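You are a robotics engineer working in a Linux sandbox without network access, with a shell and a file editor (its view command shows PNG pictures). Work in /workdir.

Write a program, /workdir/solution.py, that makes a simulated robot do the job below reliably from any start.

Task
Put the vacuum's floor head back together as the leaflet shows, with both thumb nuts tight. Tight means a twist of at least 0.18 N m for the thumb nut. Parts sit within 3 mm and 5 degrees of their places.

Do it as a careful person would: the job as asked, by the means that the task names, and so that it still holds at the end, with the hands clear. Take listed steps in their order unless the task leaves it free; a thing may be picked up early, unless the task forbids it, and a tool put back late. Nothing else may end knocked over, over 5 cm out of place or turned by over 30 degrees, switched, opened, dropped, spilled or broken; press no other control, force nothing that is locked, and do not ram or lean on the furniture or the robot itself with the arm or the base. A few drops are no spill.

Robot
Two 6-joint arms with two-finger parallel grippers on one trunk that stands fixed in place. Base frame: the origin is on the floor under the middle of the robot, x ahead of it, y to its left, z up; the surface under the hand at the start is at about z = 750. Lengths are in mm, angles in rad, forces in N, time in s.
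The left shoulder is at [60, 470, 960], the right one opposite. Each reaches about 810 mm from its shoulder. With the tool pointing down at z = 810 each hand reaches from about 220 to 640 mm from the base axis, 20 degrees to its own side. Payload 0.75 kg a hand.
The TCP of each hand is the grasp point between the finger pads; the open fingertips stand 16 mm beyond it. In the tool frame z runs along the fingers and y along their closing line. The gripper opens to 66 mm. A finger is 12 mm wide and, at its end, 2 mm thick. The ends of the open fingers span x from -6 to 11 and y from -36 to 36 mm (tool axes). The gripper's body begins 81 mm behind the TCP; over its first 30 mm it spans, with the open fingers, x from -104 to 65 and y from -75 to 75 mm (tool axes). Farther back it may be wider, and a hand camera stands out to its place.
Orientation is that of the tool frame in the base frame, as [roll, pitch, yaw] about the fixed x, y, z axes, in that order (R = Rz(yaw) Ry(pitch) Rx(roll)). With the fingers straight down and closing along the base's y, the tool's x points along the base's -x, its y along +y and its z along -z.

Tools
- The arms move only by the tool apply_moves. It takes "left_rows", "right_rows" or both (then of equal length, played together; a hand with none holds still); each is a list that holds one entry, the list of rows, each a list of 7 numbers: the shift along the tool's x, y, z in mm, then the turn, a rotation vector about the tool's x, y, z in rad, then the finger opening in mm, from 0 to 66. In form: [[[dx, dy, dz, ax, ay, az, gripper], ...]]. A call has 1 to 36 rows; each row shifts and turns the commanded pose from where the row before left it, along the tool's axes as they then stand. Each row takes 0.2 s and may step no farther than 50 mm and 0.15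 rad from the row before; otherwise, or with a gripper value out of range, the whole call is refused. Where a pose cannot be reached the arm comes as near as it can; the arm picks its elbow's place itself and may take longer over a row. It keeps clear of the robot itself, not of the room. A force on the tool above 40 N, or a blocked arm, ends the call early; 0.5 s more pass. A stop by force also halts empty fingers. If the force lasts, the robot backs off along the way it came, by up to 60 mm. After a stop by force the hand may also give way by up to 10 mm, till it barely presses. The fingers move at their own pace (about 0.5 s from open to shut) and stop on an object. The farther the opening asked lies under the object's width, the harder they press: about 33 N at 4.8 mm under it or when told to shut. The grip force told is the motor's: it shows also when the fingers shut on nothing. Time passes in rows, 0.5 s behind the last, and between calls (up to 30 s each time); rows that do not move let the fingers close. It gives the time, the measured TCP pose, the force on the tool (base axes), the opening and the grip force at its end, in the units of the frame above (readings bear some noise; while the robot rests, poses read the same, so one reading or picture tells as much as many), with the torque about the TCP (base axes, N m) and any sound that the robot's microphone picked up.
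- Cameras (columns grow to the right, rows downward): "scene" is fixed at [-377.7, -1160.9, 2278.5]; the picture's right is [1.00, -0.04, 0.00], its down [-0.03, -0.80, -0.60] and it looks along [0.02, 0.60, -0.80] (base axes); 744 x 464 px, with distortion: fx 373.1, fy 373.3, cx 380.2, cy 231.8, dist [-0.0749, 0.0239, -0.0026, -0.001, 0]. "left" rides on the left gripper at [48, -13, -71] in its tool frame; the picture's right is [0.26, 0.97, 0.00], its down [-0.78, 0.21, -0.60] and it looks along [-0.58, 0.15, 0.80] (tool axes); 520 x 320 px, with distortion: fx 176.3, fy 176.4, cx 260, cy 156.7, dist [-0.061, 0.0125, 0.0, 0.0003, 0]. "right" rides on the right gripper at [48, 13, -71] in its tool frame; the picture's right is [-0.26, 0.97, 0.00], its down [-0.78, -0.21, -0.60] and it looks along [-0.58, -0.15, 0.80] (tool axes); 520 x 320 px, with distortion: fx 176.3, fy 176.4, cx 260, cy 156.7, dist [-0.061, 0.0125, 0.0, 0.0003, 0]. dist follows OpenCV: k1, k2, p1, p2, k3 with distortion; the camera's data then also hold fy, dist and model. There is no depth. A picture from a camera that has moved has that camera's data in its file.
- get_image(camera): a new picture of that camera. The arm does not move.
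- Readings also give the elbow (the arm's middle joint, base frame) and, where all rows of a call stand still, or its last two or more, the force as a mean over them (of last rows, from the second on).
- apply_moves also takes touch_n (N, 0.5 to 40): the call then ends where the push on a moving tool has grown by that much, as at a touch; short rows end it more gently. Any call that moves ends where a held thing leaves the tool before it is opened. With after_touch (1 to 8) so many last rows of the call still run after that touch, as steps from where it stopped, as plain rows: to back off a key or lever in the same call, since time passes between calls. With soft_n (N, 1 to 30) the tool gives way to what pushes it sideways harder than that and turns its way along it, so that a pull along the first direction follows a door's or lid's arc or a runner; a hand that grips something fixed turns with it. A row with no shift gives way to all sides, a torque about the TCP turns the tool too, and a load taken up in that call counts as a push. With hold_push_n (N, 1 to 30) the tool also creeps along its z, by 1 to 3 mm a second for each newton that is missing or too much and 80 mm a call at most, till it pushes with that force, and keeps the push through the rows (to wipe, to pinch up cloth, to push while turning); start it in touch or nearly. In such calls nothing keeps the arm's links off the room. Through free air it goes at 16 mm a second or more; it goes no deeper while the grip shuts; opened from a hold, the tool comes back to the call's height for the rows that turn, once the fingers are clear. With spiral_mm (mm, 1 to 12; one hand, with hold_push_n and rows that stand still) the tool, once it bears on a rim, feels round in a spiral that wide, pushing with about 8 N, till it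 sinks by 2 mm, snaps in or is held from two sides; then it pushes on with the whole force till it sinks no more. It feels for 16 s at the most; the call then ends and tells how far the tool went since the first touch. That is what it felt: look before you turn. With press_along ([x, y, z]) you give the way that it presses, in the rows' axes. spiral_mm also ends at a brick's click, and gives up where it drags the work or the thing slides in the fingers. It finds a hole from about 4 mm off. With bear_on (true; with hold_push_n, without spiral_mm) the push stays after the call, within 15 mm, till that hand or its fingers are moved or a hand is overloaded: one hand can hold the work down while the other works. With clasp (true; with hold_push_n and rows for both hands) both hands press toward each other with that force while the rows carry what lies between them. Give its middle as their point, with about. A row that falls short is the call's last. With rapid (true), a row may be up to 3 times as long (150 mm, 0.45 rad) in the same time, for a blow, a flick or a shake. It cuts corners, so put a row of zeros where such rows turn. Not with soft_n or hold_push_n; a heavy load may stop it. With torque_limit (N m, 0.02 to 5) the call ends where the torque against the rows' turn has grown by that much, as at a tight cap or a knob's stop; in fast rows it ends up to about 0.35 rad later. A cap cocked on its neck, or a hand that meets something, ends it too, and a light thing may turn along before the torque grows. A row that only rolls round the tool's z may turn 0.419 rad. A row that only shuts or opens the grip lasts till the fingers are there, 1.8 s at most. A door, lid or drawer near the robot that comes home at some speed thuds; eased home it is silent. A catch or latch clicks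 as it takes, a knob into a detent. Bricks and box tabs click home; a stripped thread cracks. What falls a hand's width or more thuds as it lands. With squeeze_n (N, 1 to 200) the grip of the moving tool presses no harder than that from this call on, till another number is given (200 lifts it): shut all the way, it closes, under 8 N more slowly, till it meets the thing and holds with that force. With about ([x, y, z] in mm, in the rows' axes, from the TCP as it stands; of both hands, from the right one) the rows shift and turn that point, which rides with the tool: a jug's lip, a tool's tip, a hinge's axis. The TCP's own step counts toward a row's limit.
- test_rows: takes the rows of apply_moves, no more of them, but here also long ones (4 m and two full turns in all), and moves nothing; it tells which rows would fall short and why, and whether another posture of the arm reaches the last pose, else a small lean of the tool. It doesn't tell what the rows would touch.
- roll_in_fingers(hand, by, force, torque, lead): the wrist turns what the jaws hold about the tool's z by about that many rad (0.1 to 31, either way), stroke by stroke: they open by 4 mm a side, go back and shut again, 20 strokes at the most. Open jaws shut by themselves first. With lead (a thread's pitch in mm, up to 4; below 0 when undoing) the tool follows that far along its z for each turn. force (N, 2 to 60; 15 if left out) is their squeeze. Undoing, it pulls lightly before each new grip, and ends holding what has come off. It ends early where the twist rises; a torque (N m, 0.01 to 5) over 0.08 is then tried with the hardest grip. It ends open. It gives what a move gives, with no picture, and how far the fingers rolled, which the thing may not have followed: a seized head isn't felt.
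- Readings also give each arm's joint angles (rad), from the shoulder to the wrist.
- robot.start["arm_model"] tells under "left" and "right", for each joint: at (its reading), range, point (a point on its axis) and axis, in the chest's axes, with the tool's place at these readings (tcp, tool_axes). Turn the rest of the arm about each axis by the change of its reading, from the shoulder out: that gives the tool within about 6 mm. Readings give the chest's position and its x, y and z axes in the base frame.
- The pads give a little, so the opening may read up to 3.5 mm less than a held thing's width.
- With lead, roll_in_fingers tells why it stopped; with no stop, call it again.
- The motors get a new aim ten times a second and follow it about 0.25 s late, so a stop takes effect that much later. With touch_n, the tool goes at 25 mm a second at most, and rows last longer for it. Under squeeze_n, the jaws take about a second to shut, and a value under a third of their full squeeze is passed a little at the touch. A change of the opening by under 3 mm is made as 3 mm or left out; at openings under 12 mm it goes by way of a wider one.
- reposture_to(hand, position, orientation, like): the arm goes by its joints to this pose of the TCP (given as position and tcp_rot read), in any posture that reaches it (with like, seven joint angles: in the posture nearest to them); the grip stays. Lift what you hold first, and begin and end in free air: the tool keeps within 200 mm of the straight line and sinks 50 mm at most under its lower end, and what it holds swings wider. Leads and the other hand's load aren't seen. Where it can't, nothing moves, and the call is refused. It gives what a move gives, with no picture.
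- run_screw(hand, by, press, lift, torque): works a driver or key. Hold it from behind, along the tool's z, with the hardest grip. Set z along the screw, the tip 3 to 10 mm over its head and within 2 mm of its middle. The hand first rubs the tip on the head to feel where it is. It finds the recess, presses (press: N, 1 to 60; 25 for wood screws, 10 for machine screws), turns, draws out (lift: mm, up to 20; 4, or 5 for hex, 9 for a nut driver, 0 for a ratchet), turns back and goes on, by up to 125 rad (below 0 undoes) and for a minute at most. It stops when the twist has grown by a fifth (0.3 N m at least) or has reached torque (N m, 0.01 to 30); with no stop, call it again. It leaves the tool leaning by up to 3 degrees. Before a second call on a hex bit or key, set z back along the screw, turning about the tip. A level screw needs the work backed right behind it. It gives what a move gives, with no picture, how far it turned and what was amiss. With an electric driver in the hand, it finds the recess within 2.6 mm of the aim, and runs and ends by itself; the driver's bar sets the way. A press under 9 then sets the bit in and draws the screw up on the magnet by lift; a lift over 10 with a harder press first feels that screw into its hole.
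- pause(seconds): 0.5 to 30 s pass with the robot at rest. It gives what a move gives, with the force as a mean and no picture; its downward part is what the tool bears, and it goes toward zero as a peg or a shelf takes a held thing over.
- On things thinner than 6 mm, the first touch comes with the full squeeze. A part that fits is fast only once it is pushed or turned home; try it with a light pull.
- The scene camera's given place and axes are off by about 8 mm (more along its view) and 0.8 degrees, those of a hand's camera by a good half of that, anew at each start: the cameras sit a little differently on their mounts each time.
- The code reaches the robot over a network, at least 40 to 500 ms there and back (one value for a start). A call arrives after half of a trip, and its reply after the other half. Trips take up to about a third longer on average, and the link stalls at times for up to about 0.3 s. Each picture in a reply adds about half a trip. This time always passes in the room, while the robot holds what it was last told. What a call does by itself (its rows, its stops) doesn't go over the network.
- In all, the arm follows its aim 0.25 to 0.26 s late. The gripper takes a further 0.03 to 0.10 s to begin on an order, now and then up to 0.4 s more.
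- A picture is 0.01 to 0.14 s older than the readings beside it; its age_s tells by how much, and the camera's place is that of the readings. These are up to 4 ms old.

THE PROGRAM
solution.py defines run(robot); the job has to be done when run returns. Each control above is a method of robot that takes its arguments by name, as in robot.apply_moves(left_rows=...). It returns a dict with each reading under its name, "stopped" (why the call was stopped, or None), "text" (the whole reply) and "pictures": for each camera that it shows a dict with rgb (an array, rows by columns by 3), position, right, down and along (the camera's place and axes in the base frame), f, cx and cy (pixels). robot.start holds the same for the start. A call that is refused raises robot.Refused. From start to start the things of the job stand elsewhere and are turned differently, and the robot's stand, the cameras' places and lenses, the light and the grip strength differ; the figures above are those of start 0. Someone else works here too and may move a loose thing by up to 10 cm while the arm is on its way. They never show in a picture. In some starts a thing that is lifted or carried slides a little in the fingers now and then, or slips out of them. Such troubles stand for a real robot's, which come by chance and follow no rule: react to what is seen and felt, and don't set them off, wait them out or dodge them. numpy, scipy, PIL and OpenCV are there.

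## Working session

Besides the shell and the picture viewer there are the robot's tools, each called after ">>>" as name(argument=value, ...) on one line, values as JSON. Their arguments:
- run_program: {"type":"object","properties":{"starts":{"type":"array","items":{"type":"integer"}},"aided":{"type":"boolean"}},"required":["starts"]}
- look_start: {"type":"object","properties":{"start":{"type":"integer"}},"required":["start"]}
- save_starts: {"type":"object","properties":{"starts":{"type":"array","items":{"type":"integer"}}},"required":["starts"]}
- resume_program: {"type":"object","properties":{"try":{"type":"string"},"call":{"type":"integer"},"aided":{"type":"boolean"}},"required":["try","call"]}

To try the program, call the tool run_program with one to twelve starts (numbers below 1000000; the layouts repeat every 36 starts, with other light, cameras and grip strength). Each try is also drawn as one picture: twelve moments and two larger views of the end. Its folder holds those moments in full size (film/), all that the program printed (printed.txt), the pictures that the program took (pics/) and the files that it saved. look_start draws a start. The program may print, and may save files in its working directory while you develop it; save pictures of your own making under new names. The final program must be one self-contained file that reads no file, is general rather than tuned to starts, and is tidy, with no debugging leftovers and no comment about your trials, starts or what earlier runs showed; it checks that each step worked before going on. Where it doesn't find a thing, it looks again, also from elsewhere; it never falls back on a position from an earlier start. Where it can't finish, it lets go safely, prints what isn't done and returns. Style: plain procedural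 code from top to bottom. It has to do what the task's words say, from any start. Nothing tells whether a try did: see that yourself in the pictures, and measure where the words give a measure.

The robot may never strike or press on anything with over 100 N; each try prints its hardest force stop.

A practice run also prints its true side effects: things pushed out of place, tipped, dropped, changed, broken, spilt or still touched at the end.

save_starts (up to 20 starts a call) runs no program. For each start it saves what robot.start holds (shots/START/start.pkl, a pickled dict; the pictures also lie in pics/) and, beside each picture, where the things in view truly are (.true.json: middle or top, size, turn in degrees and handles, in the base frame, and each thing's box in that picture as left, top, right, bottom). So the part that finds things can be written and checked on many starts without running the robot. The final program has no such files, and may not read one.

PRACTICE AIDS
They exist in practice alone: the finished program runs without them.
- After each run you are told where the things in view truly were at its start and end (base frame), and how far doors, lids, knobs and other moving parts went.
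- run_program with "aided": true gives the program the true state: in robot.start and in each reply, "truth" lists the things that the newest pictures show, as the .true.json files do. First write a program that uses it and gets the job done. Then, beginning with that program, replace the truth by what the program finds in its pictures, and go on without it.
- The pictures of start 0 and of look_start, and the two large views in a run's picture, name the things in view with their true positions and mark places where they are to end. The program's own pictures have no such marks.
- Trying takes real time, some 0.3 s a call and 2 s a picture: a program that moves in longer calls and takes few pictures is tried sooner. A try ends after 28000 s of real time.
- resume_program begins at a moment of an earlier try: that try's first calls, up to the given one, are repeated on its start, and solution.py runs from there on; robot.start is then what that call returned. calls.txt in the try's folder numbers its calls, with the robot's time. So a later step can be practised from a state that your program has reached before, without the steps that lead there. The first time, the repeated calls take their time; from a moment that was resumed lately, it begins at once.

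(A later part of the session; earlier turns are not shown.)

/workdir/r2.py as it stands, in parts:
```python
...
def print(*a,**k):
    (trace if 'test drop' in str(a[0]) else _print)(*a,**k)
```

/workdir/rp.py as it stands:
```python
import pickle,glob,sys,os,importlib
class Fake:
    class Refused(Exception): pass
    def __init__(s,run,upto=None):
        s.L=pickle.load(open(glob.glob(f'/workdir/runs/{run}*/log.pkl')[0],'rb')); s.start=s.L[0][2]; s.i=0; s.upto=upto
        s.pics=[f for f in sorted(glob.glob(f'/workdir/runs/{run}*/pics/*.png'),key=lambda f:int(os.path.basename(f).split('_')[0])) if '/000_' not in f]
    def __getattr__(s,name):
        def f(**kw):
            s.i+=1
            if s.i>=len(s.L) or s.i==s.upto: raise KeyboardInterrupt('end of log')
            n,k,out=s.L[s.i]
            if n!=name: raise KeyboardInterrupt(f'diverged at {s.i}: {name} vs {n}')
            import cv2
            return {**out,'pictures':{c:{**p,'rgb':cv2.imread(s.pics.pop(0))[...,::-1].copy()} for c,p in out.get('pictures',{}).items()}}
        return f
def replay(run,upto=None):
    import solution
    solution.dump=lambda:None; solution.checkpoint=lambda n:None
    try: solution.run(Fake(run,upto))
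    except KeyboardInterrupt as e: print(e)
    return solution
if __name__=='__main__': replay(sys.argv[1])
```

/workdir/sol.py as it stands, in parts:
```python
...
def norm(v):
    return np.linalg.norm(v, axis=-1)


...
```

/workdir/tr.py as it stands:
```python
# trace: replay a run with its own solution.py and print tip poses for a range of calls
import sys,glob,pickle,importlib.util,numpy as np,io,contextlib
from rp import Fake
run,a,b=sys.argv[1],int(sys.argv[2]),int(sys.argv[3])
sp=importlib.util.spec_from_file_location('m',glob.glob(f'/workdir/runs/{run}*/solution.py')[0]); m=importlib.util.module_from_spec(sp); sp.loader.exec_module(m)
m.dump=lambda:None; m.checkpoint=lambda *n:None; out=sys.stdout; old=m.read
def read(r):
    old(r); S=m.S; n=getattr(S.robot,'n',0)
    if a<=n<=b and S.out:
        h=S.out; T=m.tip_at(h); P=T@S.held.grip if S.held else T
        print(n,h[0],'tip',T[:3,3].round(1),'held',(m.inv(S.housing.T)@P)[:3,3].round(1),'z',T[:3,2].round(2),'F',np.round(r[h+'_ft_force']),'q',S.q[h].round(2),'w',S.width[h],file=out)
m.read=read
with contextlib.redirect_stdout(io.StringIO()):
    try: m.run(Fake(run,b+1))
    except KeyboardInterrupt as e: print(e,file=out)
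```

```bash
cd /workdir; grep -n -B12 -A12 "out of reach" runs/056_start155/trace.txt | cut -c1-250 | head -60; python tr.py 056_start155 326 336
```

```text
99-[301] took wheel left True [ 0.2 -0.  -0.2] [-13.  -5.  -0.] width 14.8
100-[303]    held wheel [ 0.3 -0.1  1.1] [-1. -0. -1.] 0.50 79
101-[306]    held wheel [-0.1 -0.  -3.4] [-0. -0.  1.] 0.41 84
102-[306]    housing housing [-0.2 -0.2  0. ] [-0. -0.  2.] 0.73 285
103-[310] wheel in 0.30 [ 0.6  0.5 24.8] [ 5.  8. -5.]
104-[314]    held wheel [ 0.1  0.2 -0.4] [ 1. -0.  0.] 0.47 85
105-[314]    housing housing [ 0.   0.1 -0. ] [-0. -0. -1.] 0.73 279
106-[319] wheel in -1 [ 0.6 -2.2 24.5] [-14. -17.  -2.]
107-[323]    held wheel [ 0.1  0.1 -0.2] [ 0. -0.  0.] 0.44 85
108-[323]    housing housing [-0.3  0.1  0. ] [ 0. -0. -1.] 0.68 289
109-[328] wheel in 1.50 [ 0.8  0.6 20.1] [-23. -17.  -1.]
110-[331] wheel [ 1.  -0.1 -1.4] [-72. -65.  -1.]
111:   [333] apply_moves: left hand out of reach, approached as far as the arm can: row 1 (row 1: the arm can't take that pose from this posture; short by 0.0 mm and 0.052 rad)
112:Mishap: the left arm was stopped: out of reach.
113-[341]    housing housing [-0.9  1.7  0. ] [-0.  0. 10.] 0.70 1177
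114-[341]    refit wheel [-0.5 -0.   2.9] [-35.  -5.  16.] 0.43 197
115-[341] seat wheel [ 2.42 -1.8   1.45  0.11]
116-== s3 True 341 clock 694 cpu 4
117-[341] seat wheel [-54.49 -68.52  -5.85   0.  ]
118-[345]    refit wheel [ 0.4 -0.1 -0.1] [  2.   3. -23.] 0.56 108
119-[350] took wheel right True [-0.2  0.1 -0.1] [-0. -8.  0.] width 15.1
120-[352]    held wheel [-0.   0.3  0. ] [0. 1. 0.] 0.36 69
121-[355]    held wheel [-0.7  0.1 -1.5] [-0. -0.  1.] 0.55 70
122-[355]    housing housing [-0.2 -0.1 -0. ] [0. 0. 1.] 0.78 323
123-[359] wheel in 0.30 [-0.5 -0.4 17.8] [ 4. -2. -0.]
124-[362] wheel [-0.6  0.2  3.6] [4. 1. 4.]
326 l tip [-3.8 98.8 64.5] held [-1.5 99.5 52.3] z [ 0.01 -0.   -1.  ] F [ 9. -8. -1.] q [-0.78  0.68  1.29 -0.04  1.13 -0.79] w 14.8
327 l tip [-4.  98.6 62.1] held [-1.6 99.3 49.9] z [ 0.02 -0.01 -1.  ] F [ 8. -6.  4.] q [-0.78  0.68  1.3  -0.03  1.12 -0.79] w 14.8
328 l tip [-3.5 98.3 57.8] held [-1.2 98.9 45.6] z [ 0.02 -0.01 -1.  ] F [-7.  7.  1.] q [-0.78  0.69  1.31 -0.04  1.11 -0.78] w 14.8
329 l tip [-1.8 97.1 55.4] held [ 0.8 97.5 43.3] z [ 0.03 -0.02 -1.  ] F [ 4. -2. 14.] q [-0.78  0.68  1.33 -0.03  1.07 -0.79] w 14.8
330 l tip [ 0.2 97.2 54.2] held [ 3.1 97.4 42.1] z [ 0.06 -0.05 -1.  ] F [ 1.  1. 30.] q [-0.78  0.66  1.36 -0.03  1.02 -0.79] w 14.8
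331 l tip [-3.9 98.2 36.2] held [-1.  98.2 24.1] z [ 0.06 -0.06 -1.  ] F [ 3.  0. 32.] q [-0.78  0.67  1.41 -0.03  0.95 -0.79] w 15.1
332 l tip [-3.9 97.9 36.3] held [-0.9 97.9 24.2] z [ 0.07 -0.06 -1.  ] F [ 2.  0. 26.] q [-0.78  0.67  1.41 -0.03  0.94 -0.79] w 15.1
333 l tip [-3.9 98.  36.9] held [-2.3 98.7 36.9] z [ 0.07 -0.06 -1.  ] F [-2.  1.  0.] q [-0.78  0.67  1.41 -0.03  0.94 -0.79] w 24.9
334 l tip [-3.9 98.  36.9] held [-2.3 98.7 36.9] z [ 0.07 -0.06 -1.  ] F [-1.  2. -1.] q [-0.78  0.67  1.41 -0.03  0.94 -0.79] w 24.9
335 l tip [-3.9 98.  36.9] held [-2.3 98.7 36.9] z [ 0.07 -0.06 -1.  ] F [-1.  2. -1.] q [-0.78  0.67  1.41 -0.03  0.94 -0.79] w 24.9
336 l tip [-3.9 98.  36.9] held [-2.3 98.7 36.9] z [ 0.07 -0.06 -1.  ] F [-1.  1.  0.] q [-0.78  0.67  1.41 -0.03  0.94 -0.79] w 35.1
end of log
```

>>> run_program(starts=[160,162,163,164,165,166,167,170,171,172,173,174])

```text
start 160: the program ran to its end; ended at 1407 s after 607 calls; force stops 0; side effects: none; picture: runs/057_start160/film.png
truly, at the start (base frame, mm): bearing block middle [315.0, 3.0, 777.0], turned 179.0 degrees; small wheel middle [301.0, 87.0, 779.0], turned -58.0 degrees; bearing block middle [376.0, 221.0, 777.0], turned -50.0 degrees; small wheel middle [306.0, -292.0, 779.0], turned -2.0 degrees; brush roller middle [583.0, 457.0, 775.0], turned 119.0 degrees; sole plate middle [572.0, -290.0, 774.0], turned -94.0 degrees; thumb nut middle [366.0, -286.0, 765.0], turned 83.0 degrees; thumb nut middle [304.0, -193.0, 765.0], turned 162.0 degrees; floor head housing middle [483.0, 50.0, 781.0], turned -90.0 degrees; vacuum repair board middle [485.0, 50.0, 764.0], turned -90.0 degrees
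truly, at the end (base frame, mm): bearing block middle [428.0, -66.0, 781.0], turned 93.0 degrees; small wheel middle [474.0, 152.0, 785.0], turned 94.0 degrees; bearing block middle [413.0, 166.0, 781.0], turned 94.0 degrees; small wheel middle [486.0, -44.0, 785.0], turned -86.0 degrees; brush roller middle [420.0, 50.0, 783.0], turned 93.0 degrees; sole plate middle [451.0, 53.0, 796.0], turned -86.0 degrees; thumb nut middle [483.0, 2.0, 798.0], turned 65.0 degrees; thumb nut middle [477.0, 106.0, 798.0], turned 119.0 degrees; floor head housing middle [480.0, 54.0, 781.0], turned -86.0 degrees; vacuum repair board middle [481.0, 53.0, 764.0], turned -86.0 degrees
The floor head is together and both nuts are tight.

start 162: the program ran to its end; ended at 1383 s after 593 calls; force stops 0; side effects: none; picture: runs/057_start162/film.png
truly, at the start (base frame, mm): bearing block middle [351.0, 33.0, 777.0], turned -64.0 degrees; small wheel middle [364.0, -233.0, 779.0], turned -1.0 degrees; bearing block middle [361.0, 181.0, 777.0], turned 85.0 degrees; small wheel middle [432.0, -258.0, 779.0], turned 160.0 degrees; brush roller middle [534.0, 277.0, 775.0], turned -17.0 degrees; sole plate middle [582.0, -351.0, 775.0], turned -82.0 degrees; thumb nut middle [289.0, -246.0, 762.0], turned -64.0 degrees; thumb nut middle [289.0, -105.0, 761.0], turned 104.0 degrees; floor head housing middle [484.0, -50.0, 781.0], turned -90.0 degrees; vacuum repair board middle [485.0, -50.0, 764.0], turned -90.0 degrees
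truly, at the end (base frame, mm): bearing block middle [413.0, -167.0, 781.0], turned 91.0 degrees; small wheel middle [469.0, 48.0, 785.0], turned 90.0 degrees; bearing block middle [408.0, 65.0, 781.0], turned 91.0 degrees; small wheel middle [472.0, -148.0, 785.0], turned 91.0 degrees; brush roller middle [410.0, -50.0, 783.0], turned -89.0 degrees; sole plate middle [442.0, -50.0, 796.0], turned -89.0 degrees; thumb nut middle [472.0, -102.0, 798.0], turned -134.0 degrees; thumb nut middle [470.0, 2.0, 798.0], turned -49.0 degrees; floor head housing middle [471.0, -50.0, 781.0], turned -89.0 degrees; vacuum repair board middle [472.0, -49.0, 764.0], turned -89.0 degrees
The floor head is together and both nuts are tight.

start 163: the program ran to its end; ended at 1190 s after 590 calls; force stops 0; side effects: none; picture: runs/057_start163/film.png
truly, at the start (base frame, mm): bearing block middle [349.0, 130.0, 777.0], turned -32.0 degrees; small wheel middle [346.0, -160.0, 779.0], turned 38.0 degrees; bearing block middle [305.0, 218.0, 777.0], turned 121.0 degrees; small wheel middle [429.0, -365.0, 779.0], turned -95.0 degrees; brush roller middle [572.0, 226.0, 775.0], turned 24.0 degrees; sole plate middle [530.0, -345.0, 774.0], turned -90.0 degrees; thumb nut middle [328.0, -321.0, 765.0], turned -4.0 degrees; thumb nut middle [347.0, -445.0, 765.0], turned 81.0 degrees; floor head housing middle [484.0, -50.0, 781.0], turned -90.0 degrees; vacuum repair board middle [485.0, -50.0, 764.0], turned -90.0 degrees
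truly, at the end (base frame, mm): bearing block middle [415.0, -166.0, 781.0], turned -91.0 degrees; small wheel middle [480.0, 47.0, 785.0], turned 88.0 degrees; bearing block middle [420.0, 66.0, 781.0], turned 89.0 degrees; small wheel middle [475.0, -149.0, 785.0], turned -91.0 degrees; brush roller middle [417.0, -51.0, 783.0], turned -91.0 degrees; sole plate middle [449.0, -50.0, 796.0], turned -91.0 degrees; thumb nut middle [479.0, 0.0, 798.0], turned 40.0 degrees; thumb nut middle [477.0, -104.0, 798.0], turned 119.0 degrees; floor head housing middle [478.0, -52.0, 781.0], turned -91.0 degrees; vacuum repair board middle [479.0, -51.0, 764.0], turned -91.0 degrees
truly, parts that move: brown carton front bottom flap turns from 90 (shut) to 0 (open) degrees: 0.1 at the start, 0.1 to 0.1 on the way, 0.1 at the end
The floor head is together and both nuts are tight.

start 164: the program ran to its end; ended at 1280 s after 646 calls; force stops 0; side effects: none; picture: runs/057_start164/film.png
truly, at the start (base frame, mm): bearing block middle [377.0, 129.0, 777.0], turned 123.0 degrees; small wheel middle [361.0, -443.0, 779.0], turned -146.0 degrees; bearing block middle [401.0, 255.0, 777.0], turned 2.0 degrees; small wheel middle [457.0, -345.0, 779.0], turned -90.0 degrees; brush roller middle [537.0, 311.0, 777.0], turned 112.0 degrees; sole plate middle [580.0, -345.0, 774.0], turned -90.0 degrees; thumb nut middle [389.0, -373.0, 765.0], turned -90.0 degrees; thumb nut middle [689.0, -182.0, 765.0], turned 99.0 degrees; floor head housing middle [534.0, -50.0, 781.0], turned -90.0 degrees; vacuum repair board middle [535.0, -50.0, 764.0], turned -90.0 degrees
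truly, at the end (base frame, mm): bearing block middle [468.0, -166.0, 781.0], turned -90.0 degrees; small wheel middle [528.0, -147.0, 785.0], turned -90.0 degrees; bearing block middle [469.0, 66.0, 781.0], turned 90.0 degrees; small wheel middle [529.0, 48.0, 785.0], turned 90.0 degrees; brush roller middle [468.0, -52.0, 783.0], turned 90.0 degrees; sole plate middle [501.0, -49.0, 796.0], turned -90.0 degrees; thumb nut middle [529.0, -102.0, 798.0], turned -72.0 degrees; thumb nut middle [529.0, 2.0, 798.0], turned 129.0 degrees; floor head housing middle [530.0, -50.0, 781.0], turned -90.0 degrees
truly, parts that move: brown carton front bottom flap turns from 90 (shut) to 0 (open) degrees: 0.1 at the start, 0.1 to 0.1 on the way, 0.1 at the end
The floor head is together and both nuts are tight.

start 165: the program ran to its end; ended at 1374 s after 643 calls; force stops 0; side effects: none; picture: runs/057_start165/film.png
truly, at the start (base frame, mm): bearing block middle [350.0, -60.0, 777.0], turned -160.0 degrees; small wheel middle [471.0, -221.0, 779.0], turned -14.0 degrees; bearing block middle [378.0, 74.0, 777.0], turned -155.0 degrees; small wheel middle [348.0, -163.0, 779.0], turned -116.0 degrees; brush roller middle [601.0, 292.0, 775.0], turned -170.0 degrees; sole plate middle [639.0, -322.0, 774.0], turned 88.0 degrees; thumb nut middle [416.0, -484.0, 765.0], turned -115.0 degrees; thumb nut middle [364.0, -465.0, 765.0], turned 159.0 degrees; floor head housing middle [534.0, -50.0, 781.0], turned -90.0 degrees; vacuum repair board middle [535.0, -50.0, 764.0], turned -90.0 degrees
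truly, at the end (base frame, mm): bearing block middle [469.0, -168.0, 781.0], turned 91.0 degrees; small wheel middle [529.0, -150.0, 785.0], turned -89.0 degrees; bearing block middle [464.0, 64.0, 781.0], turned -89.0 degrees; small wheel middle [524.0, 47.0, 785.0], turned 91.0 degrees; brush roller middle [465.0, -52.0, 783.0], turned 91.0 degrees; sole plate middle [498.0, -52.0, 796.0], turned -89.0 degrees; thumb nut middle [528.0, -103.0, 798.0], turned -162.0 degrees; thumb nut middle [525.0, 1.0, 798.0], turned -32.0 degrees; floor head housing middle [527.0, -51.0, 781.0], turned -89.0 degrees
The floor head is together and both nuts are tight.

start 166: the program ran to its end; ended at 1429 s after 719 calls; force stops 0; side effects: none; picture: runs/057_start166/film.png
truly, at the start (base frame, mm): bearing block middle [322.0, 105.0, 777.0], turned -163.0 degrees; small wheel middle [335.0, -377.0, 779.0], turned 41.0 degrees; bearing block middle [319.0, 231.0, 777.0], turned 104.0 degrees; small wheel middle [406.0, -357.0, 779.0], turned -172.0 degrees; brush roller middle [418.0, 284.0, 775.0], turned 76.0 degrees; sole plate middle [530.0, -345.0, 774.0], turned -90.0 degrees; thumb nut middle [424.0, -245.0, 765.0], turned 179.0 degrees; thumb nut middle [317.0, -310.0, 765.0], turned 33.0 degrees; floor head housing middle [484.0, -50.0, 781.0], turned -90.0 degrees; vacuum repair board middle [485.0, -50.0, 764.0], turned -90.0 degrees
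truly, at the end (base frame, mm): bearing block middle [414.0, -164.0, 781.0], turned 89.0 degrees; small wheel middle [474.0, -147.0, 785.0], turned 89.0 degrees; bearing block middle [417.0, 68.0, 781.0], turned 89.0 degrees; small wheel middle [477.0, 49.0, 785.0], turned -90.0 degrees; brush roller middle [416.0, -47.0, 783.0], turned 89.0 degrees; sole plate middle [448.0, -49.0, 796.0], turned -91.0 degrees; thumb nut middle [476.0, 3.0, 798.0], turned -134.0 degrees; thumb nut middle [475.0, -101.0, 798.0], turned 51.0 degrees; floor head housing middle [476.0, -49.0, 781.0], turned -91.0 degrees; vacuum repair board middle [477.0, -48.0, 764.0], turned -91.0 degrees
Mishap: the wheel is not where it was.
The floor head is together and both nuts are tight.

start 167: the program ran to its end; ended at 1402 s after 628 calls; force stops 0; side effects: none; picture: runs/057_start167/film.png
truly, at the start (base frame, mm): bearing block middle [408.0, 288.0, 777.0], turned -173.0 degrees; small wheel middle [380.0, -18.0, 779.0], turned -3.0 degrees; bearing block middle [360.0, 288.0, 777.0], turned 54.0 degrees; small wheel middle [383.0, -316.0, 779.0], turned 47.0 degrees; brush roller middle [557.0, 131.0, 775.0], turned 11.0 degrees; sole plate middle [580.0, -345.0, 774.0], turned -90.0 degrees; thumb nut middle [454.0, -230.0, 765.0], turned 16.0 degrees; thumb nut middle [663.0, -127.0, 765.0], turned -162.0 degrees; floor head housing middle [534.0, -50.0, 781.0], turned -90.0 degrees; vacuum repair board middle [535.0, -50.0, 764.0], turned -90.0 degrees
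truly, at the end (base frame, mm): bearing block middle [462.0, 68.0, 781.0], turned 92.0 degrees; small wheel middle [522.0, 53.0, 785.0], turned 92.0 degrees; bearing block middle [470.0, -164.0, 781.0], turned -88.0 degrees; small wheel middle [529.0, -143.0, 785.0], turned 92.0 degrees; brush roller middle [466.0, -48.0, 783.0], turned -88.0 degrees; sole plate middle [498.0, -46.0, 796.0], turned -88.0 degrees; thumb nut middle [528.0, -98.0, 798.0], turned 0.0 degrees; thumb nut middle [524.0, 6.0, 798.0], turned -119.0 degrees
truly, parts that move: brown carton front bottom flap turns from 90 (shut) to 0 (open) degrees: 0.1 at the start, 0.1 to 0.1 on the way, 0.1 at the end
The floor head is together and both nuts are tight.

start 170: the program ran to its end; ended at 1299 s after 644 calls; force stops 0; side effects: none; picture: runs/057_start170/film.png
truly, at the start (base frame, mm): bearing block middle [347.0, 199.0, 777.0], turned 128.0 degrees; small wheel middle [665.0, -98.0, 779.0], turned -106.0 degrees; bearing block middle [430.0, 387.0, 777.0], turned -130.0 degrees; small wheel middle [405.0, -140.0, 779.0], turned -32.0 degrees; brush roller middle [594.0, 314.0, 775.0], turned 30.0 degrees; sole plate middle [634.0, -331.0, 774.0], turned 91.0 degrees; thumb nut middle [465.0, -419.0, 765.0], turned -79.0 degrees; thumb nut middle [357.0, -381.0, 765.0], turned -84.0 degrees; floor head housing middle [534.0, 0.0, 781.0], turned -90.0 degrees; vacuum repair board middle [535.0, 0.0, 764.0], turned -90.0 degrees
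truly, at the end (base frame, mm): bearing block middle [462.0, -114.0, 781.0], turned -91.0 degrees; small wheel middle [525.0, 100.0, 785.0], turned 88.0 degrees; bearing block middle [466.0, 118.0, 781.0], turned -91.0 degrees; small wheel middle [522.0, -96.0, 785.0], turned -91.0 degrees; brush roller middle [464.0, 0.0, 783.0], turned -91.0 degrees; sole plate middle [495.0, 1.0, 796.0], turned -91.0 degrees; thumb nut middle [523.0, -51.0, 798.0], turned -40.0 degrees; thumb nut middle [524.0, 53.0, 798.0], turned -68.0 degrees
truly, parts that move: brown carton front bottom flap turns from 90 (shut) to 0 (open) degrees: 0.1 at the start, 0.1 to 0.1 on the way, 0.1 at the end
The floor head is together and both nuts are tight.

start 171: the program ran to its end; ended at 1108 s after 561 calls; force stops 0; side effects: none; picture: runs/057_start171/film.png
truly, at the start (base frame, mm): bearing block middle [300.0, 134.0, 777.0], turned 63.0 degrees; small wheel middle [336.0, 40.0, 779.0], turned 72.0 degrees; bearing block middle [351.0, 137.0, 777.0], turned -162.0 degrees; small wheel middle [350.0, -318.0, 779.0], turned -44.0 degrees; brush roller middle [414.0, 299.0, 775.0], turned 24.0 degrees; sole plate middle [530.0, -295.0, 774.0], turned -90.0 degrees; thumb nut middle [340.0, -377.0, 765.0], turned -57.0 degrees; thumb nut middle [354.0, -165.0, 765.0], turned 179.0 degrees; floor head housing middle [484.0, 0.0, 781.0], turned -90.0 degrees; vacuum repair board middle [485.0, 0.0, 764.0], turned -90.0 degrees
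truly, at the end (base frame, mm): bearing block middle [415.0, -115.0, 781.0], turned -91.0 degrees; small wheel middle [480.0, 98.0, 785.0], turned 89.0 degrees; bearing block middle [420.0, 117.0, 781.0], turned -91.0 degrees; small wheel middle [475.0, -98.0, 785.0], turned -91.0 degrees; brush roller middle [418.0, 1.0, 783.0], turned -91.0 degrees; sole plate middle [448.0, 1.0, 796.0], turned -91.0 degrees; thumb nut middle [476.0, -52.0, 798.0], turned -13.0 degrees; thumb nut middle [478.0, 52.0, 798.0], turned 127.0 degrees
The floor head is together and both nuts are tight.

start 172: the program ran to its end; ended at 1427 s after 699 calls; force stops 0; side effects: none; picture: runs/057_start172/film.png
truly, at the start (base frame, mm): bearing block middle [355.0, 347.0, 777.0], turned -93.0 degrees; small wheel middle [465.0, -225.0, 779.0], turned 151.0 degrees; bearing block middle [663.0, 112.0, 777.0], turned -143.0 degrees; small wheel middle [401.0, -365.0, 779.0], turned -4.0 degrees; brush roller middle [607.0, 272.0, 775.0], turned 116.0 degrees; sole plate middle [613.0, -352.0, 772.0], turned 2.0 degrees; thumb nut middle [404.0, -179.0, 765.0], turned 135.0 degrees; thumb nut middle [339.0, -170.0, 761.0], turned -32.0 degrees; floor head housing middle [534.0, 0.0, 781.0], turned -90.0 degrees; vacuum repair board middle [535.0, 0.0, 764.0], turned -90.0 degrees
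truly, at the end (base frame, mm): bearing block middle [470.0, 116.0, 781.0], turned -89.0 degrees; small wheel middle [530.0, 99.0, 785.0], turned -89.0 degrees; bearing block middle [474.0, -116.0, 781.0], turned 91.0 degrees; small wheel middle [533.0, -96.0, 785.0], turned -89.0 degrees; brush roller middle [472.0, 2.0, 783.0], turned 91.0 degrees; sole plate middle [504.0, 0.0, 796.0], turned -89.0 degrees; thumb nut middle [533.0, -51.0, 798.0], turned 114.0 degrees; thumb nut middle [531.0, 53.0, 798.0], turned 144.0 degrees
Mishap: the left arm was stopped: stopped in row 7 (left hand): the held thing left the tool; the commanded pose is now the measured one.
Mishap: the left arm was stopped: stopped in row 4 (left hand): the held thing left the tool; the commanded pose is now the measured one.
The floor head is together and both nuts are tight.

start 173: the program ran to its end; ended at 1274 s after 591 calls; force stops 0; side effects: none; picture: runs/057_start173/film.png
truly, at the start (base frame, mm): bearing block middle [327.0, -156.0, 777.0], turned 89.0 degrees; small wheel middle [392.0, -371.0, 779.0], turned -178.0 degrees; bearing block middle [303.0, 132.0, 777.0], turned 122.0 degrees; small wheel middle [342.0, -28.0, 779.0], turned 3.0 degrees; brush roller middle [480.0, 151.0, 775.0], turned -3.0 degrees; sole plate middle [530.0, -345.0, 774.0], turned -90.0 degrees; thumb nut middle [414.0, -436.0, 765.0], turned -10.0 degrees; thumb nut middle [440.0, -352.0, 765.0], turned 95.0 degrees; floor head housing middle [484.0, -50.0, 781.0], turned -90.0 degrees; vacuum repair board middle [485.0, -50.0, 764.0], turned -90.0 degrees
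truly, at the end (base frame, mm): bearing block middle [409.0, -163.0, 781.0], turned 89.0 degrees; small wheel middle [470.0, -146.0, 785.0], turned 87.0 degrees; bearing block middle [415.0, 69.0, 781.0], turned 89.0 degrees; small wheel middle [475.0, 50.0, 785.0], turned 89.0 degrees; brush roller middle [412.0, -46.0, 783.0], turned -91.0 degrees; sole plate middle [444.0, -46.0, 796.0], turned -91.0 degrees; thumb nut middle [472.0, -100.0, 798.0], turned -1.0 degrees; thumb nut middle [474.0, 4.0, 798.0], turned 112.0 degrees; floor head housing middle [473.0, -48.0, 781.0], turned -91.0 degrees; vacuum repair board middle [474.0, -47.0, 764.0], turned -91.0 degrees
truly, parts that move: brown carton front bottom flap turns from 90 (shut) to 0 (open) degrees: 0.1 at the start, 0.1 to 0.1 on the way, 0.1 at the end
The floor head is together and both nuts are tight.

start 174: the program ran to its end; ended at 1740 s after 708 calls; force stops 0; side effects: none; picture: runs/057_start174/film.png
truly, at the start (base frame, mm): bearing block middle [396.0, -94.0, 777.0], turned 85.0 degrees; small wheel middle [456.0, -89.0, 779.0], turned -1.0 degrees; bearing block middle [508.0, 112.0, 777.0], turned -77.0 degrees; small wheel middle [401.0, -143.0, 779.0], turned -79.0 degrees; brush roller middle [644.0, 267.0, 775.0], turned 21.0 degrees; sole plate middle [630.0, -345.0, 774.0], turned -90.0 degrees; thumb nut middle [387.0, -244.0, 761.0], turned -151.0 degrees; thumb nut middle [733.0, -297.0, 765.0], turned 155.0 degrees; floor head housing middle [584.0, -50.0, 781.0], turned -90.0 degrees; vacuum repair board middle [585.0, -50.0, 764.0], turned -90.0 degrees
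truly, at the end (base frame, mm): bearing block middle [512.0, -164.0, 781.0], turned -92.0 degrees; small wheel middle [580.0, 47.0, 785.0], turned 87.0 degrees; bearing block middle [520.0, 67.0, 781.0], turned -92.0 degrees; small wheel middle [573.0, -149.0, 785.0], turned -93.0 degrees; brush roller middle [516.0, -50.0, 783.0], turned -92.0 degrees; sole plate middle [548.0, -49.0, 796.0], turned -92.0 degrees; thumb nut middle [578.0, 2.0, 798.0], turned 154.0 degrees; thumb nut middle [575.0, -102.0, 798.0], turned 85.0 degrees
The floor head is together and both nuts are tight.
```

```bash
cd /workdir; ls runs/057_start172; cat > chk.py <<'E'
import numpy as np
D={
160:"428 -66 781 93;413 166 781 94;420 50 783 93;486 -44 785 -86;474 152 785 94;451 53 796 -86;483 2 798 0;477 106 798 0",
162:"413 -167 781 91;408 65 781 91;410 -50 783 -89;472 -148 785 91;469 48 785 90;442 -50 796 -89;472 -102 798 0;470 2 798 0",
163:"415 -166 781 -91;420 66 781 89;417 -51 783 -91;475 -149 785 -91;480 47 785 88;449 -50 796 -91;477 -104 798 0;479 0 798 0",
164:"468 -166 781 -90;469 66 781 90;468 -52 783 90;528 -147 785 -90;529 48 785 90;501 -49 796 -90;529 -102 798 0;529 2 798 0",
165:"469 -168 781 91;464 64 781 -89;465 -52 783 91;529 -150 785 -89;524 47 785 91;498 -52 796 -89;528 -103 798 0;525 1 798 0",
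166:"414 -164 781 89;417 68 781 89;416 -47 783 89;474 -147 785 89;477 49 785 -90;448 -49 796 -91;475 -101 798 0;476 3 798 0",
167:"470 -164 781 -88;462 68 781 92;466 -48 783 -88;529 -143 785 92;522 53 785 92;498 -46 796 -88;528 -98 798 0;524 6 798 0",
170:"462 -114 781 -91;466 118 781 -91;464 0 783 -91;522 -96 785 -91;525 100 785 88;495 1 796 -91;523 -51 798 0;524 53 798 0",
171:"415 -115 781 -91;420 117 781 -91;418 1 783 -91;475 -98 785 -91;480 98 785 89;448 1 796 -91;476 -52 798 0;478 52 798 0",
172:"474 -116 781 91;470 116 781 -89;472 2 783 91;533 -96 785 -89;530 99 785 -89;504 0 796 -89;533 -51 798 0;531 53 798 0",
173:"409 -163 781 89;415 69 781 89;412 -46 783 -91;470 -146 785 87;475 50 785 89;444 -46 796 -91;472 -100 798 0;474 4 798 0",
174:"512 -164 781 -92;520 67 781 -92;516 -50 783 -92;573 -149 785 -93;580 47 785 87;548 -49 796 -92;575 -102 798 0;578 2 798 0"}
N=np.array([(-60,-116),(-60,116),(-60,0),(0,-98),(0,98),(-28,0),(0,-52),(0,52)],float)
for s,t in D.items():
    A=np.array([r.split() for r in t.split(';')],float); k=[0,1,6,7]
    a,b=N[k]-N[k].mean(0),A[k,:2]-A[k,:2].mean(0); th=np.arctan2((a[:,0]*b[:,1]-a[:,1]*b[:,0]).sum(),(a*b).sum())
    R=np.array([[np.cos(th),-np.sin(th)],[np.sin(th),np.cos(th)]]); e=(A[:,:2]-A[k,:2].mean(0))@R+N[k].mean(0)-N
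    print(s,'off mm',np.linalg.norm(e,axis=1).round(1),'worst yaw',np.abs((A[:6,3]-np.degrees(th))%180-90).max().round(1))
E
python chk.py
```

```text
calls.txt
film
film.png
pics
printed.txt
solution.py
160 off mm [0.4 0.2 0.3 0.4 0.3 1.5 0.5 0.2] worst yaw 0.7
162 off mm [0.2 0.4 1.4 0.8 0.3 0.9 0.2 0.3] worst yaw 1.2
163 off mm [0.3 0.5 1.  0.8 0.7 1.3 0.5 0.3] worst yaw 0.7
164 off mm [0.4 0.2 2.2 1.2 0.1 1.  0.4 0.1] worst yaw 0.2
165 off mm [0.2 0.2 1.5 1.2 0.4 0.7 0.4 0.4] worst yaw 0.3
166 off mm [0.1 0.1 1.2 0.3 0.3 0.7 0.2 0.2] worst yaw 0.7
167 off mm [0.1 0.1 0.1 1.  1.2 0.9 0.2 0.2] worst yaw 0.0
170 off mm [0.1 0.4 2.  1.  1.  0.9 0.1 0.6] worst yaw 1.1
171 off mm [0.2 0.4 0.8 0.2 0.7 1.4 0.2 0.3] worst yaw 0.2
172 off mm [0.  0.  2.  1.2 0.3 0.5 0.1 0.1] worst yaw 0.0
173 off mm [0.8 0.3 0.9 0.2 0.3 1.6 0.8 0.4] worst yaw 1.6
174 off mm [0.5 0.7 1.8 0.8 0.9 0.4 0.5 0.3] worst yaw 1.1
```

View /workdir/runs/057_start172/film.png

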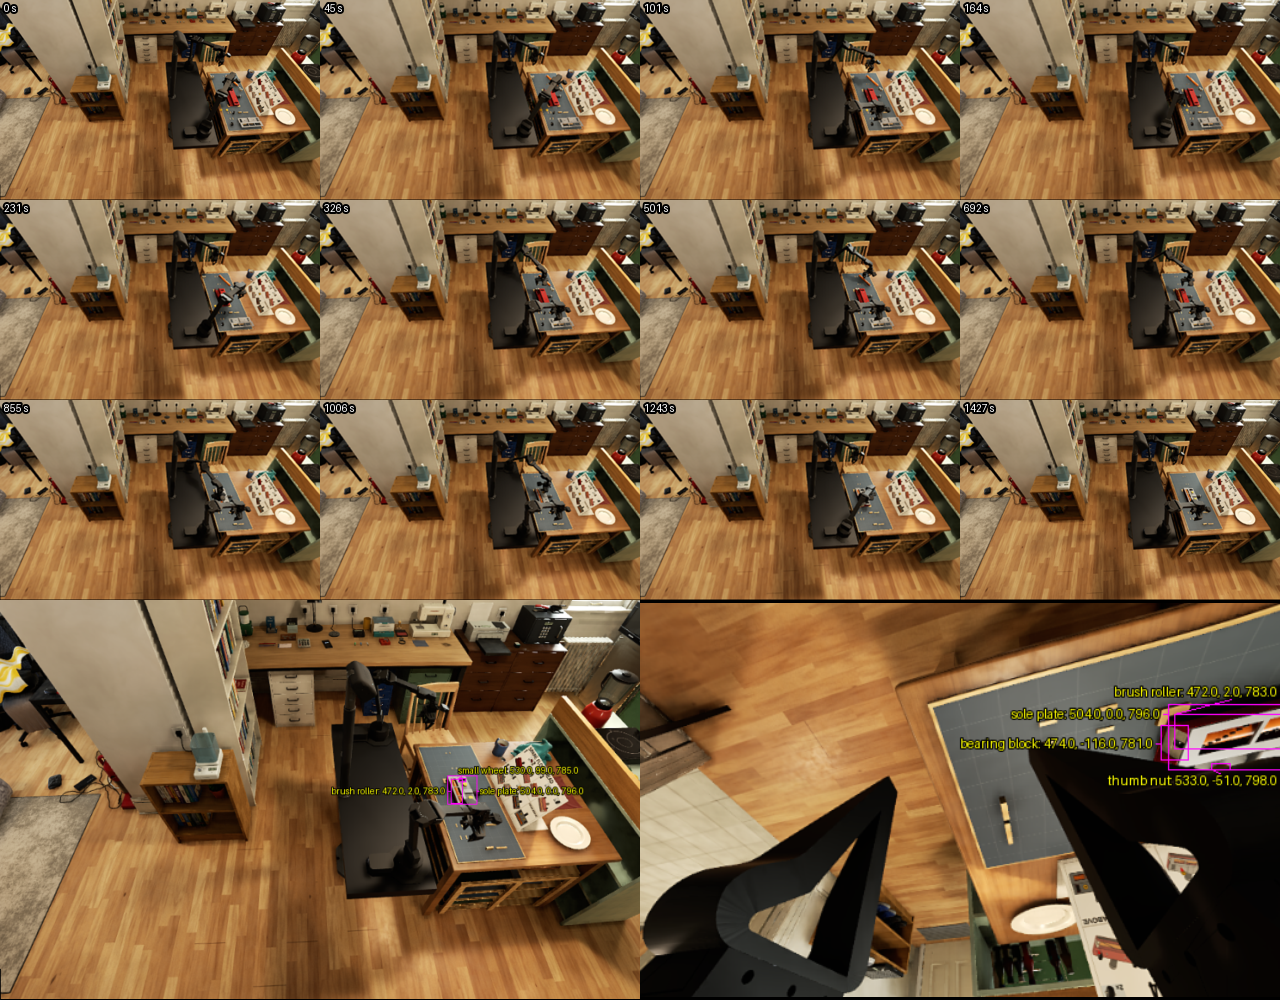

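```bash
cd /workdir; for d in runs/055_* runs/056_*; do echo "== $d"; grep -h "seat roller\|shifted\|\] roller \|took roller\|held roller" $d/trace.txt | tail -n 7 | cut -c1-130; done
```

```text
== runs/055_start141
[346] took roller left True [ 0.4 -0.8 -0.3] [ -2.   3. -12.] width 30.7
[348]    held roller [ 0.2 -0.1 -0.5] [0. 2. 2.] 0.69 116
[351]    held roller [-0.  -0.   0.2] [10. -1.  4.] 0.67 116
[355] roller [-0.2 -0.  12.4] [-9. -8.  1.]
[362] seat roller [-0.44 -2.5   1.06  0.  ]
[377] shifted 2.50 [-0.3  3.2  0.7] [-5. -2. -1.] [-65.68  -0.48  28.04] 29.8
[383] seat roller [-0.43  0.37  1.07  0.01]
== runs/055_start142
[277] took roller left True [-1.2  1.8 -0.8] [ -3. -10.  -5.] width 30.8
[279]    held roller [ 0.1  0.1 -0.7] [-9. -1.  4.] 0.77 114
[282]    held roller [-0. -0. -0.] [-3.  2.  0.] 0.74 114
[292] roller [ 0.2 -0.2  9.7] [1. 1. 3.]
[299] seat roller [ 0.64 -1.99  0.84  0.  ]
[310] shifted 1.99 [-0.2  1.9  0.2] [ 8.  7. -4.] [-63.15   0.38  27.69] 30.4
[316] seat roller [-0.32 -0.78  0.81  0.01]
== runs/055_start143
[250] took roller left True [-0.2  0.2  1. ] [ 3. -2.  2.] width 30.8
[263] seat roller [157.56 272.46  -9.21   0.  ]
[273] took roller left True [-0.4  0.4 -0.1] [-5. -8.  4.] width 30.8
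[275]    held roller [0.2 0.  0.2] [ 0. -1. -1.] 0.83 109
[278]    held roller [-0.   0.   0.1] [-0.  1. -1.] 0.85 108
[287] roller [ 1.  -0.8  9.7] [ 2.  5. -2.]
[294] seat roller [ 0.35 -0.27  0.51  0.01]
== runs/055_start144
[245] took roller left True [-0.5  0.5 -0.3] [-5. -5. 11.] width 30.6
[247]    held roller [-0.   0.2 -0.7] [  0. -16.  -4.] 0.78 115
[250]    held roller [-0.   0.  -1.4] [ 2.  0. -5.] 0.86 115
[262] roller [ 0.6 -0.6  8.8] [  9.   9. -12.]
[269] seat roller [ 0.36 -2.67  0.68  0.  ]
[282] shifted 2.67 [0.7 3.2 0.2] [12.  7. -1.] [-63.56  -0.6   27.44] 30.9
[288] seat roller [ 0.15 -0.27  0.87  0.01]
== runs/055_start145
[264] took roller left True [1.  0.1 1.3] [  4. -10.  -1.] width 30.8
[266]    held roller [ 0.2  0.2 -0.6] [-5. -3.  1.] 0.76 118
[269]    held roller [-0.1 -0.   0.1] [ 1.  0. -1.] 0.83 118
[273] roller [ 0.1 -0.2  8.1] [ 2.  2. 16.]
[280] seat roller [-0.12 -1.72  0.59  0.02]
[290] shifted 1.72 [-0.2  1.5  0.3] [5. 3. 0.] [-63.52   0.51  27.86] 30.4
[296] seat roller [-0.15 -0.06  0.63  0.01]
== runs/055_start146
[244] took roller left True [0.5 0.5 0.4] [-1.  1.  7.] width 30.8
[256] seat roller [ 40.89 281.88  -8.21   0.01]
[264] took roller left True [0.4 0.1 0.7] [ 3. -0. -2.] width 30.8
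[266]    held roller [ 0.   0.3 -0.6] [-2. -6. -3.] 0.88 115
[269]    held roller [-0.   0.  -0.7] [1. 0. 2.] 0.87 115
[274] roller [-0.2 -0.3  9.1] [17.  5.  2.]
[281] seat roller [-0.34 -0.73  0.34  0.01]
== runs/055_start147
[222] took roller left True [-0.7  0.3 -0.5] [-7. -7. -5.] width 30.7
[224]    held roller [ 0.1  0.3 -2. ] [ 5. 19.  2.] 0.70 115
[227]    held roller [-0.  -0.   1.1] [-28.  -1.  -2.] 0.83 115
[232] roller [-0.4 -0.3  9.9] [-7. -6.  2.]
[239] seat roller [-0.39 -1.42  1.26  0.01]
[251] shifted 1.42 [-0.2  1.2 -0.2] [ 8.  7. -3.] [-64.07  -0.48  27.94] 30.7
[257] seat roller [-0.41 -0.45  1.23  0.02]
== runs/055_start161
[243] took roller left True [-1.   0.4  0.8] [ -9. -11.   0.] width 30.5
[245]    held roller [ 0.1  0.2 -1.2] [1. 5. 1.] 0.79 105
[248]    held roller [-0.   0.   0.3] [-19.   0.  -4.] 0.81 105
[253] roller [-0.3  0.3  8.8] [ 3. -2. -2.]
[260] seat roller [ 0.32 -1.45 -1.65  0.  ]
[273] shifted 1.45 [-0.7  1.7  0.2] [ 6.  3. -2.] [-62.17   0.97  27.91] 30.2
[279] seat roller [-0.25 -0.17  0.01  0.01]
== runs/055_start168
[248] took roller left True [ 0.5 -0.9  1.2] [ 2. -9. -0.] width 30.8
[250]    held roller [-0.   0.4 -0.4] [-0. -7. -0.] 0.79 113
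[253]    held roller [-0.   0.   0.1] [ 3. -0.  1.] 0.82 113
[264] roller [0.7 0.3 9.5] [12.  8. -8.]
[271] seat roller [-0.02  3.6  -0.61  0.  ]
[285] shifted -3.6 [-0.1 -4.  -0.3] [-12.  -8.   6.] [-63.12   1.68  28.6 ] 30.0
[291] seat roller [-0.22  0.71 -0.13  0.  ]
== runs/055_start169
[261] took roller left True [-0.5  0.5  0.5] [-5. -1.  1.] width 31.0
[263]    held roller [-0.3  0.2 -0. ] [ 1. -5. -1.] 0.75 115
[266]    held roller [-0.1 -0.  -0.4] [ 6. -0. -1.] 0.83 114
[273] roller [0.5 0.3 9.8] [ -4. -12.  -7.]
[280] seat roller [ 0.52 -2.68  0.81  0.02]
[296] shifted 2.68 [-0.9  3.3 -0.1] [ 3.  4. -5.] [-63.26  -0.14  27.58] 30.5
[302] seat roller [-0.37 -0.06  0.64  0.01]
== runs/056_start148
[212] roller [ 0.2 -0.  10.7] [ 1.  4. -0.]
[219] seat roller [-0.05 12.92 12.77  0.18]
[230] took roller left True [-0.4 -0.2 -0.7] [-22.  -1.  -3.] width 31.0
[232]    held roller [ 0.2  0.  -0.2] [-4. -0.  2.] 0.84 112
[234]    held roller [0. 0. 0.] [ 3. -1.  1.] 0.87 112
[241] roller [0.4 0.1 8.4] [-20. -18.   5.]
[248] seat roller [ 0.72 -0.69  0.24  0.01]
== runs/056_start149
[194] seat roller [ 98.46 376.86  -8.     0.  ]
[206] took roller left True [-0.2  0.7 -0.2] [  1. -12.  -2.] width 30.6
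[208]    held roller [ 0.2  0.2 -0.7] [-2. -3. -1.] 0.82 108
== runs/056_start150
[217] seat roller [114.82 255.45  -7.99   0.01]
[227] took roller left True [-0.9  0.5 -0.8] [ -1. -16.  11.] width 30.9
[229]    held roller [ 0.2  0.2 -0.8] [2. 2. 1.] 0.69 111
[232]    held roller [-0.2 -0.  -0.2] [-11.   1.  -6.] 0.77 111
[240] roller [-0.3 -0.4  6.2] [ -4.  10. -12.]
[247] seat roller [-0.44 -0.83  0.54  0.01]
== runs/056_start151
[196] seat roller [ 1.11 -3.85 -0.36  0.04]
[207] shifted 3.9 [0.1 3.6 0.2] [11.  5.  4.] [-64.27   0.08  27.72] 30.7
[213] seat roller [ 0.47 -3.79  0.96  0.01]
[224] shifted 3.8 [0.  3.6 0.2] [ 8.  8. -3.] [-63.39  -1.85  27.93] 30.7
[230] seat roller [-0.04 -1.46  1.1   0.02]
[242] shifted 1.46 [-0.1  1.6 -0.1] [ 9.  5. -0.] [-63.8   -0.62  28.17] 30.7
[248] seat roller [-0.39 -0.02  1.3   0.02]
== runs/056_start152
[243] seat roller [152.75 327.51  -7.74   0.  ]
[252] took roller left True [-1.5 -0.   0.5] [-2. -8. -5.] width 30.8
[254]    held roller [-0.2  0.1 -0.9] [ 9. -3.  2.] 0.77 113
[258]    held roller [ 0.1 -0.   0.2] [ 4.  0. -0.] 0.81 113
[266] roller [0.2 0.4 9.3] [-4. -1. -7.]
[273] seat roller [0.12 0.04 0.69 0.01]
== runs/056_start153
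[161] seat roller [131.7  359.42  -8.91   0.  ]
[170] took roller left True [0.6 0.3 0.6] [-3. -4.  3.] width 30.6
[172]    held roller [ 0.4  0.1 -0.6] [-7.  1. -2.] 0.79 109
[175]    held roller [-0.2 -0.   0.9] [ 6. -2.  2.] 0.81 108
[185] roller [ 0.2 -0.4  9.2] [-25. -19.  -1.]
[192] seat roller [ 0.43 -0.11  0.58  0.01]
== runs/056_start154
[192] seat roller [-41.61 343.41  -8.17   0.  ]
[201] took roller left True [-1.1 -0.9  0.7] [-8.  4.  3.] width 30.7
[203]    held roller [ 0.1  0.  -0.9] [-5. -2.  3.] 0.78 107
[206]    held roller [ 0.  -0.   0.1] [ 2.  1. -0.] 0.74 107
[216] roller [-0.3  0.1  7.4] [-4.  1.  8.]
[223] seat roller [-0.38 -0.46  0.72  0.01]
== runs/056_start155
[214] seat roller [-0.5  -2.24  0.93  0.01]
[227] shifted 2.24 [0.7 0.1 3.8] [-28. -11.  -7.] [-63.95   0.89  28.11] 26.4
[233] seat roller [-0.04 -1.83  1.05  0.01]
[244] shifted 1.83 [0.1 2.2 0.8] [7. 5. 0.] [-64.95   1.16  27.05] 30.4
[250] seat roller [-0.88  1.42  1.04  0.01]
[259] shifted -1.42 [ 0.3 -1.5  0.1] [7. 5. 1.] [-63.92  -0.41  27.71] 30.4
[265] seat roller [ 0.31 -0.09  0.92  0.  ]
== runs/056_start156
[164] seat roller [116.96 353.5   -7.9    0.  ]
[175] took roller left True [-0.3  0.5 -0.7] [ -5. -12.   1.] width 30.7
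[177]    held roller [-0.   0.3 -1.2] [-2. -4. -1.] 0.75 118
[180]    held roller [-0.  -0.   0.1] [-2. -0. -0.] 0.75 118
[190] roller [-0.3  0.1  8.3] [  9.   8. -10.]
[197] seat roller [-0.07 -0.78  1.3   0.  ]
== runs/056_start157
[202] took roller left True [-0.7 -0.  -0.5] [10.  4. -1.] width 30.8
[204]    held roller [-0.1  0.2 -0.6] [-8. 15. -0.] 0.72 111
[207]    held roller [-0.1  0.   0.6] [-13.   0.  -1.] 0.82 111
[218] roller [ 0.8 -0.4  9.1] [ 3.  6. -4.]
[225] seat roller [ 0.2  -1.96  1.01  0.01]
[238] shifted 1.96 [0.7 2.5 0.3] [12. 11.  3.] [-62.94   0.82  27.88] 30.8
[244] seat roller [0.07 0.35 0.88 0.01]
== runs/056_start158
[228] took roller left True [0.1 0.2 0.5] [-1. -2.  3.] width 30.8
[230]    held roller [ 0.2  0.1 -1. ] [-4. -0. -0.] 0.77 110
[233]    held roller [-0.1 -0.   0.2] [ 1.  0. -0.] 0.85 109
[242] roller [0.4 0.1 9.7] [9. 6. 2.]
[249] seat roller [ 0.2  -2.39  0.12  0.  ]
[260] shifted 2.39 [-0.5  2.5  0. ] [ 9.  8. -2.] [-64.63  -0.35  27.87] 30.4
[266] seat roller [ 0.91 -1.36  0.34  0.01]
== runs/056_start159
[175]    held roller [-0.4  0.  -0.1] [ 8. -0.  3.] 0.83 106
[188] roller [ 0.8 -0.9 10.1] [19. 13. -0.]
[195] seat roller [-0.25 -2.45  1.23  0.01]
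[208] shifted 2.45 [-0.3  1.1  1.8] [-9. -3. -5.] [-62.36   0.47  28.51] 28.5
[214] seat roller [-0.02 -1.98  1.21  0.02]
[228] shifted 1.98 [-0.4  1.   3. ] [-20.  -9.  -3.] [-62.81  -0.45  28.42] 27.5
[234] seat roller [ 0.13 -1.09  1.14  0.02]
```

```bash
cd /workdir; mkdir -p old/v10; cp -r src old/v10/; cp solution.py old/v10/final_057.py; cat r0.py; ./mk r0.py; df -h . | tail -1
```

```text
_persist,_run=persist,run
def persist(tries,step,*a):
    name={'take_stock':'stock','clear_edges':'edges','bring_board_near':'haul','return_board':'back','withdraw':'park'}.get(step.__name__) or 's%d'%[s is a[0] for s in SEATS].index(True)
    t=time.process_time(); ok=_persist(tries,step,*a)
    (trace if ok else print)('==',name,ok,S.robot.n,f"clock {S.reply['clock']:.0f} cpu {time.process_time()-t:.0f}"); checkpoint(name,0); dump()
    return ok
def run(robot):
    try: _run(Spy(robot))
    except Exception: traceback.print_exc(file=__import__('sys').stdout)
    save_state(); dump()
/dev/vda        252G  7.8G   74G  10% /
```

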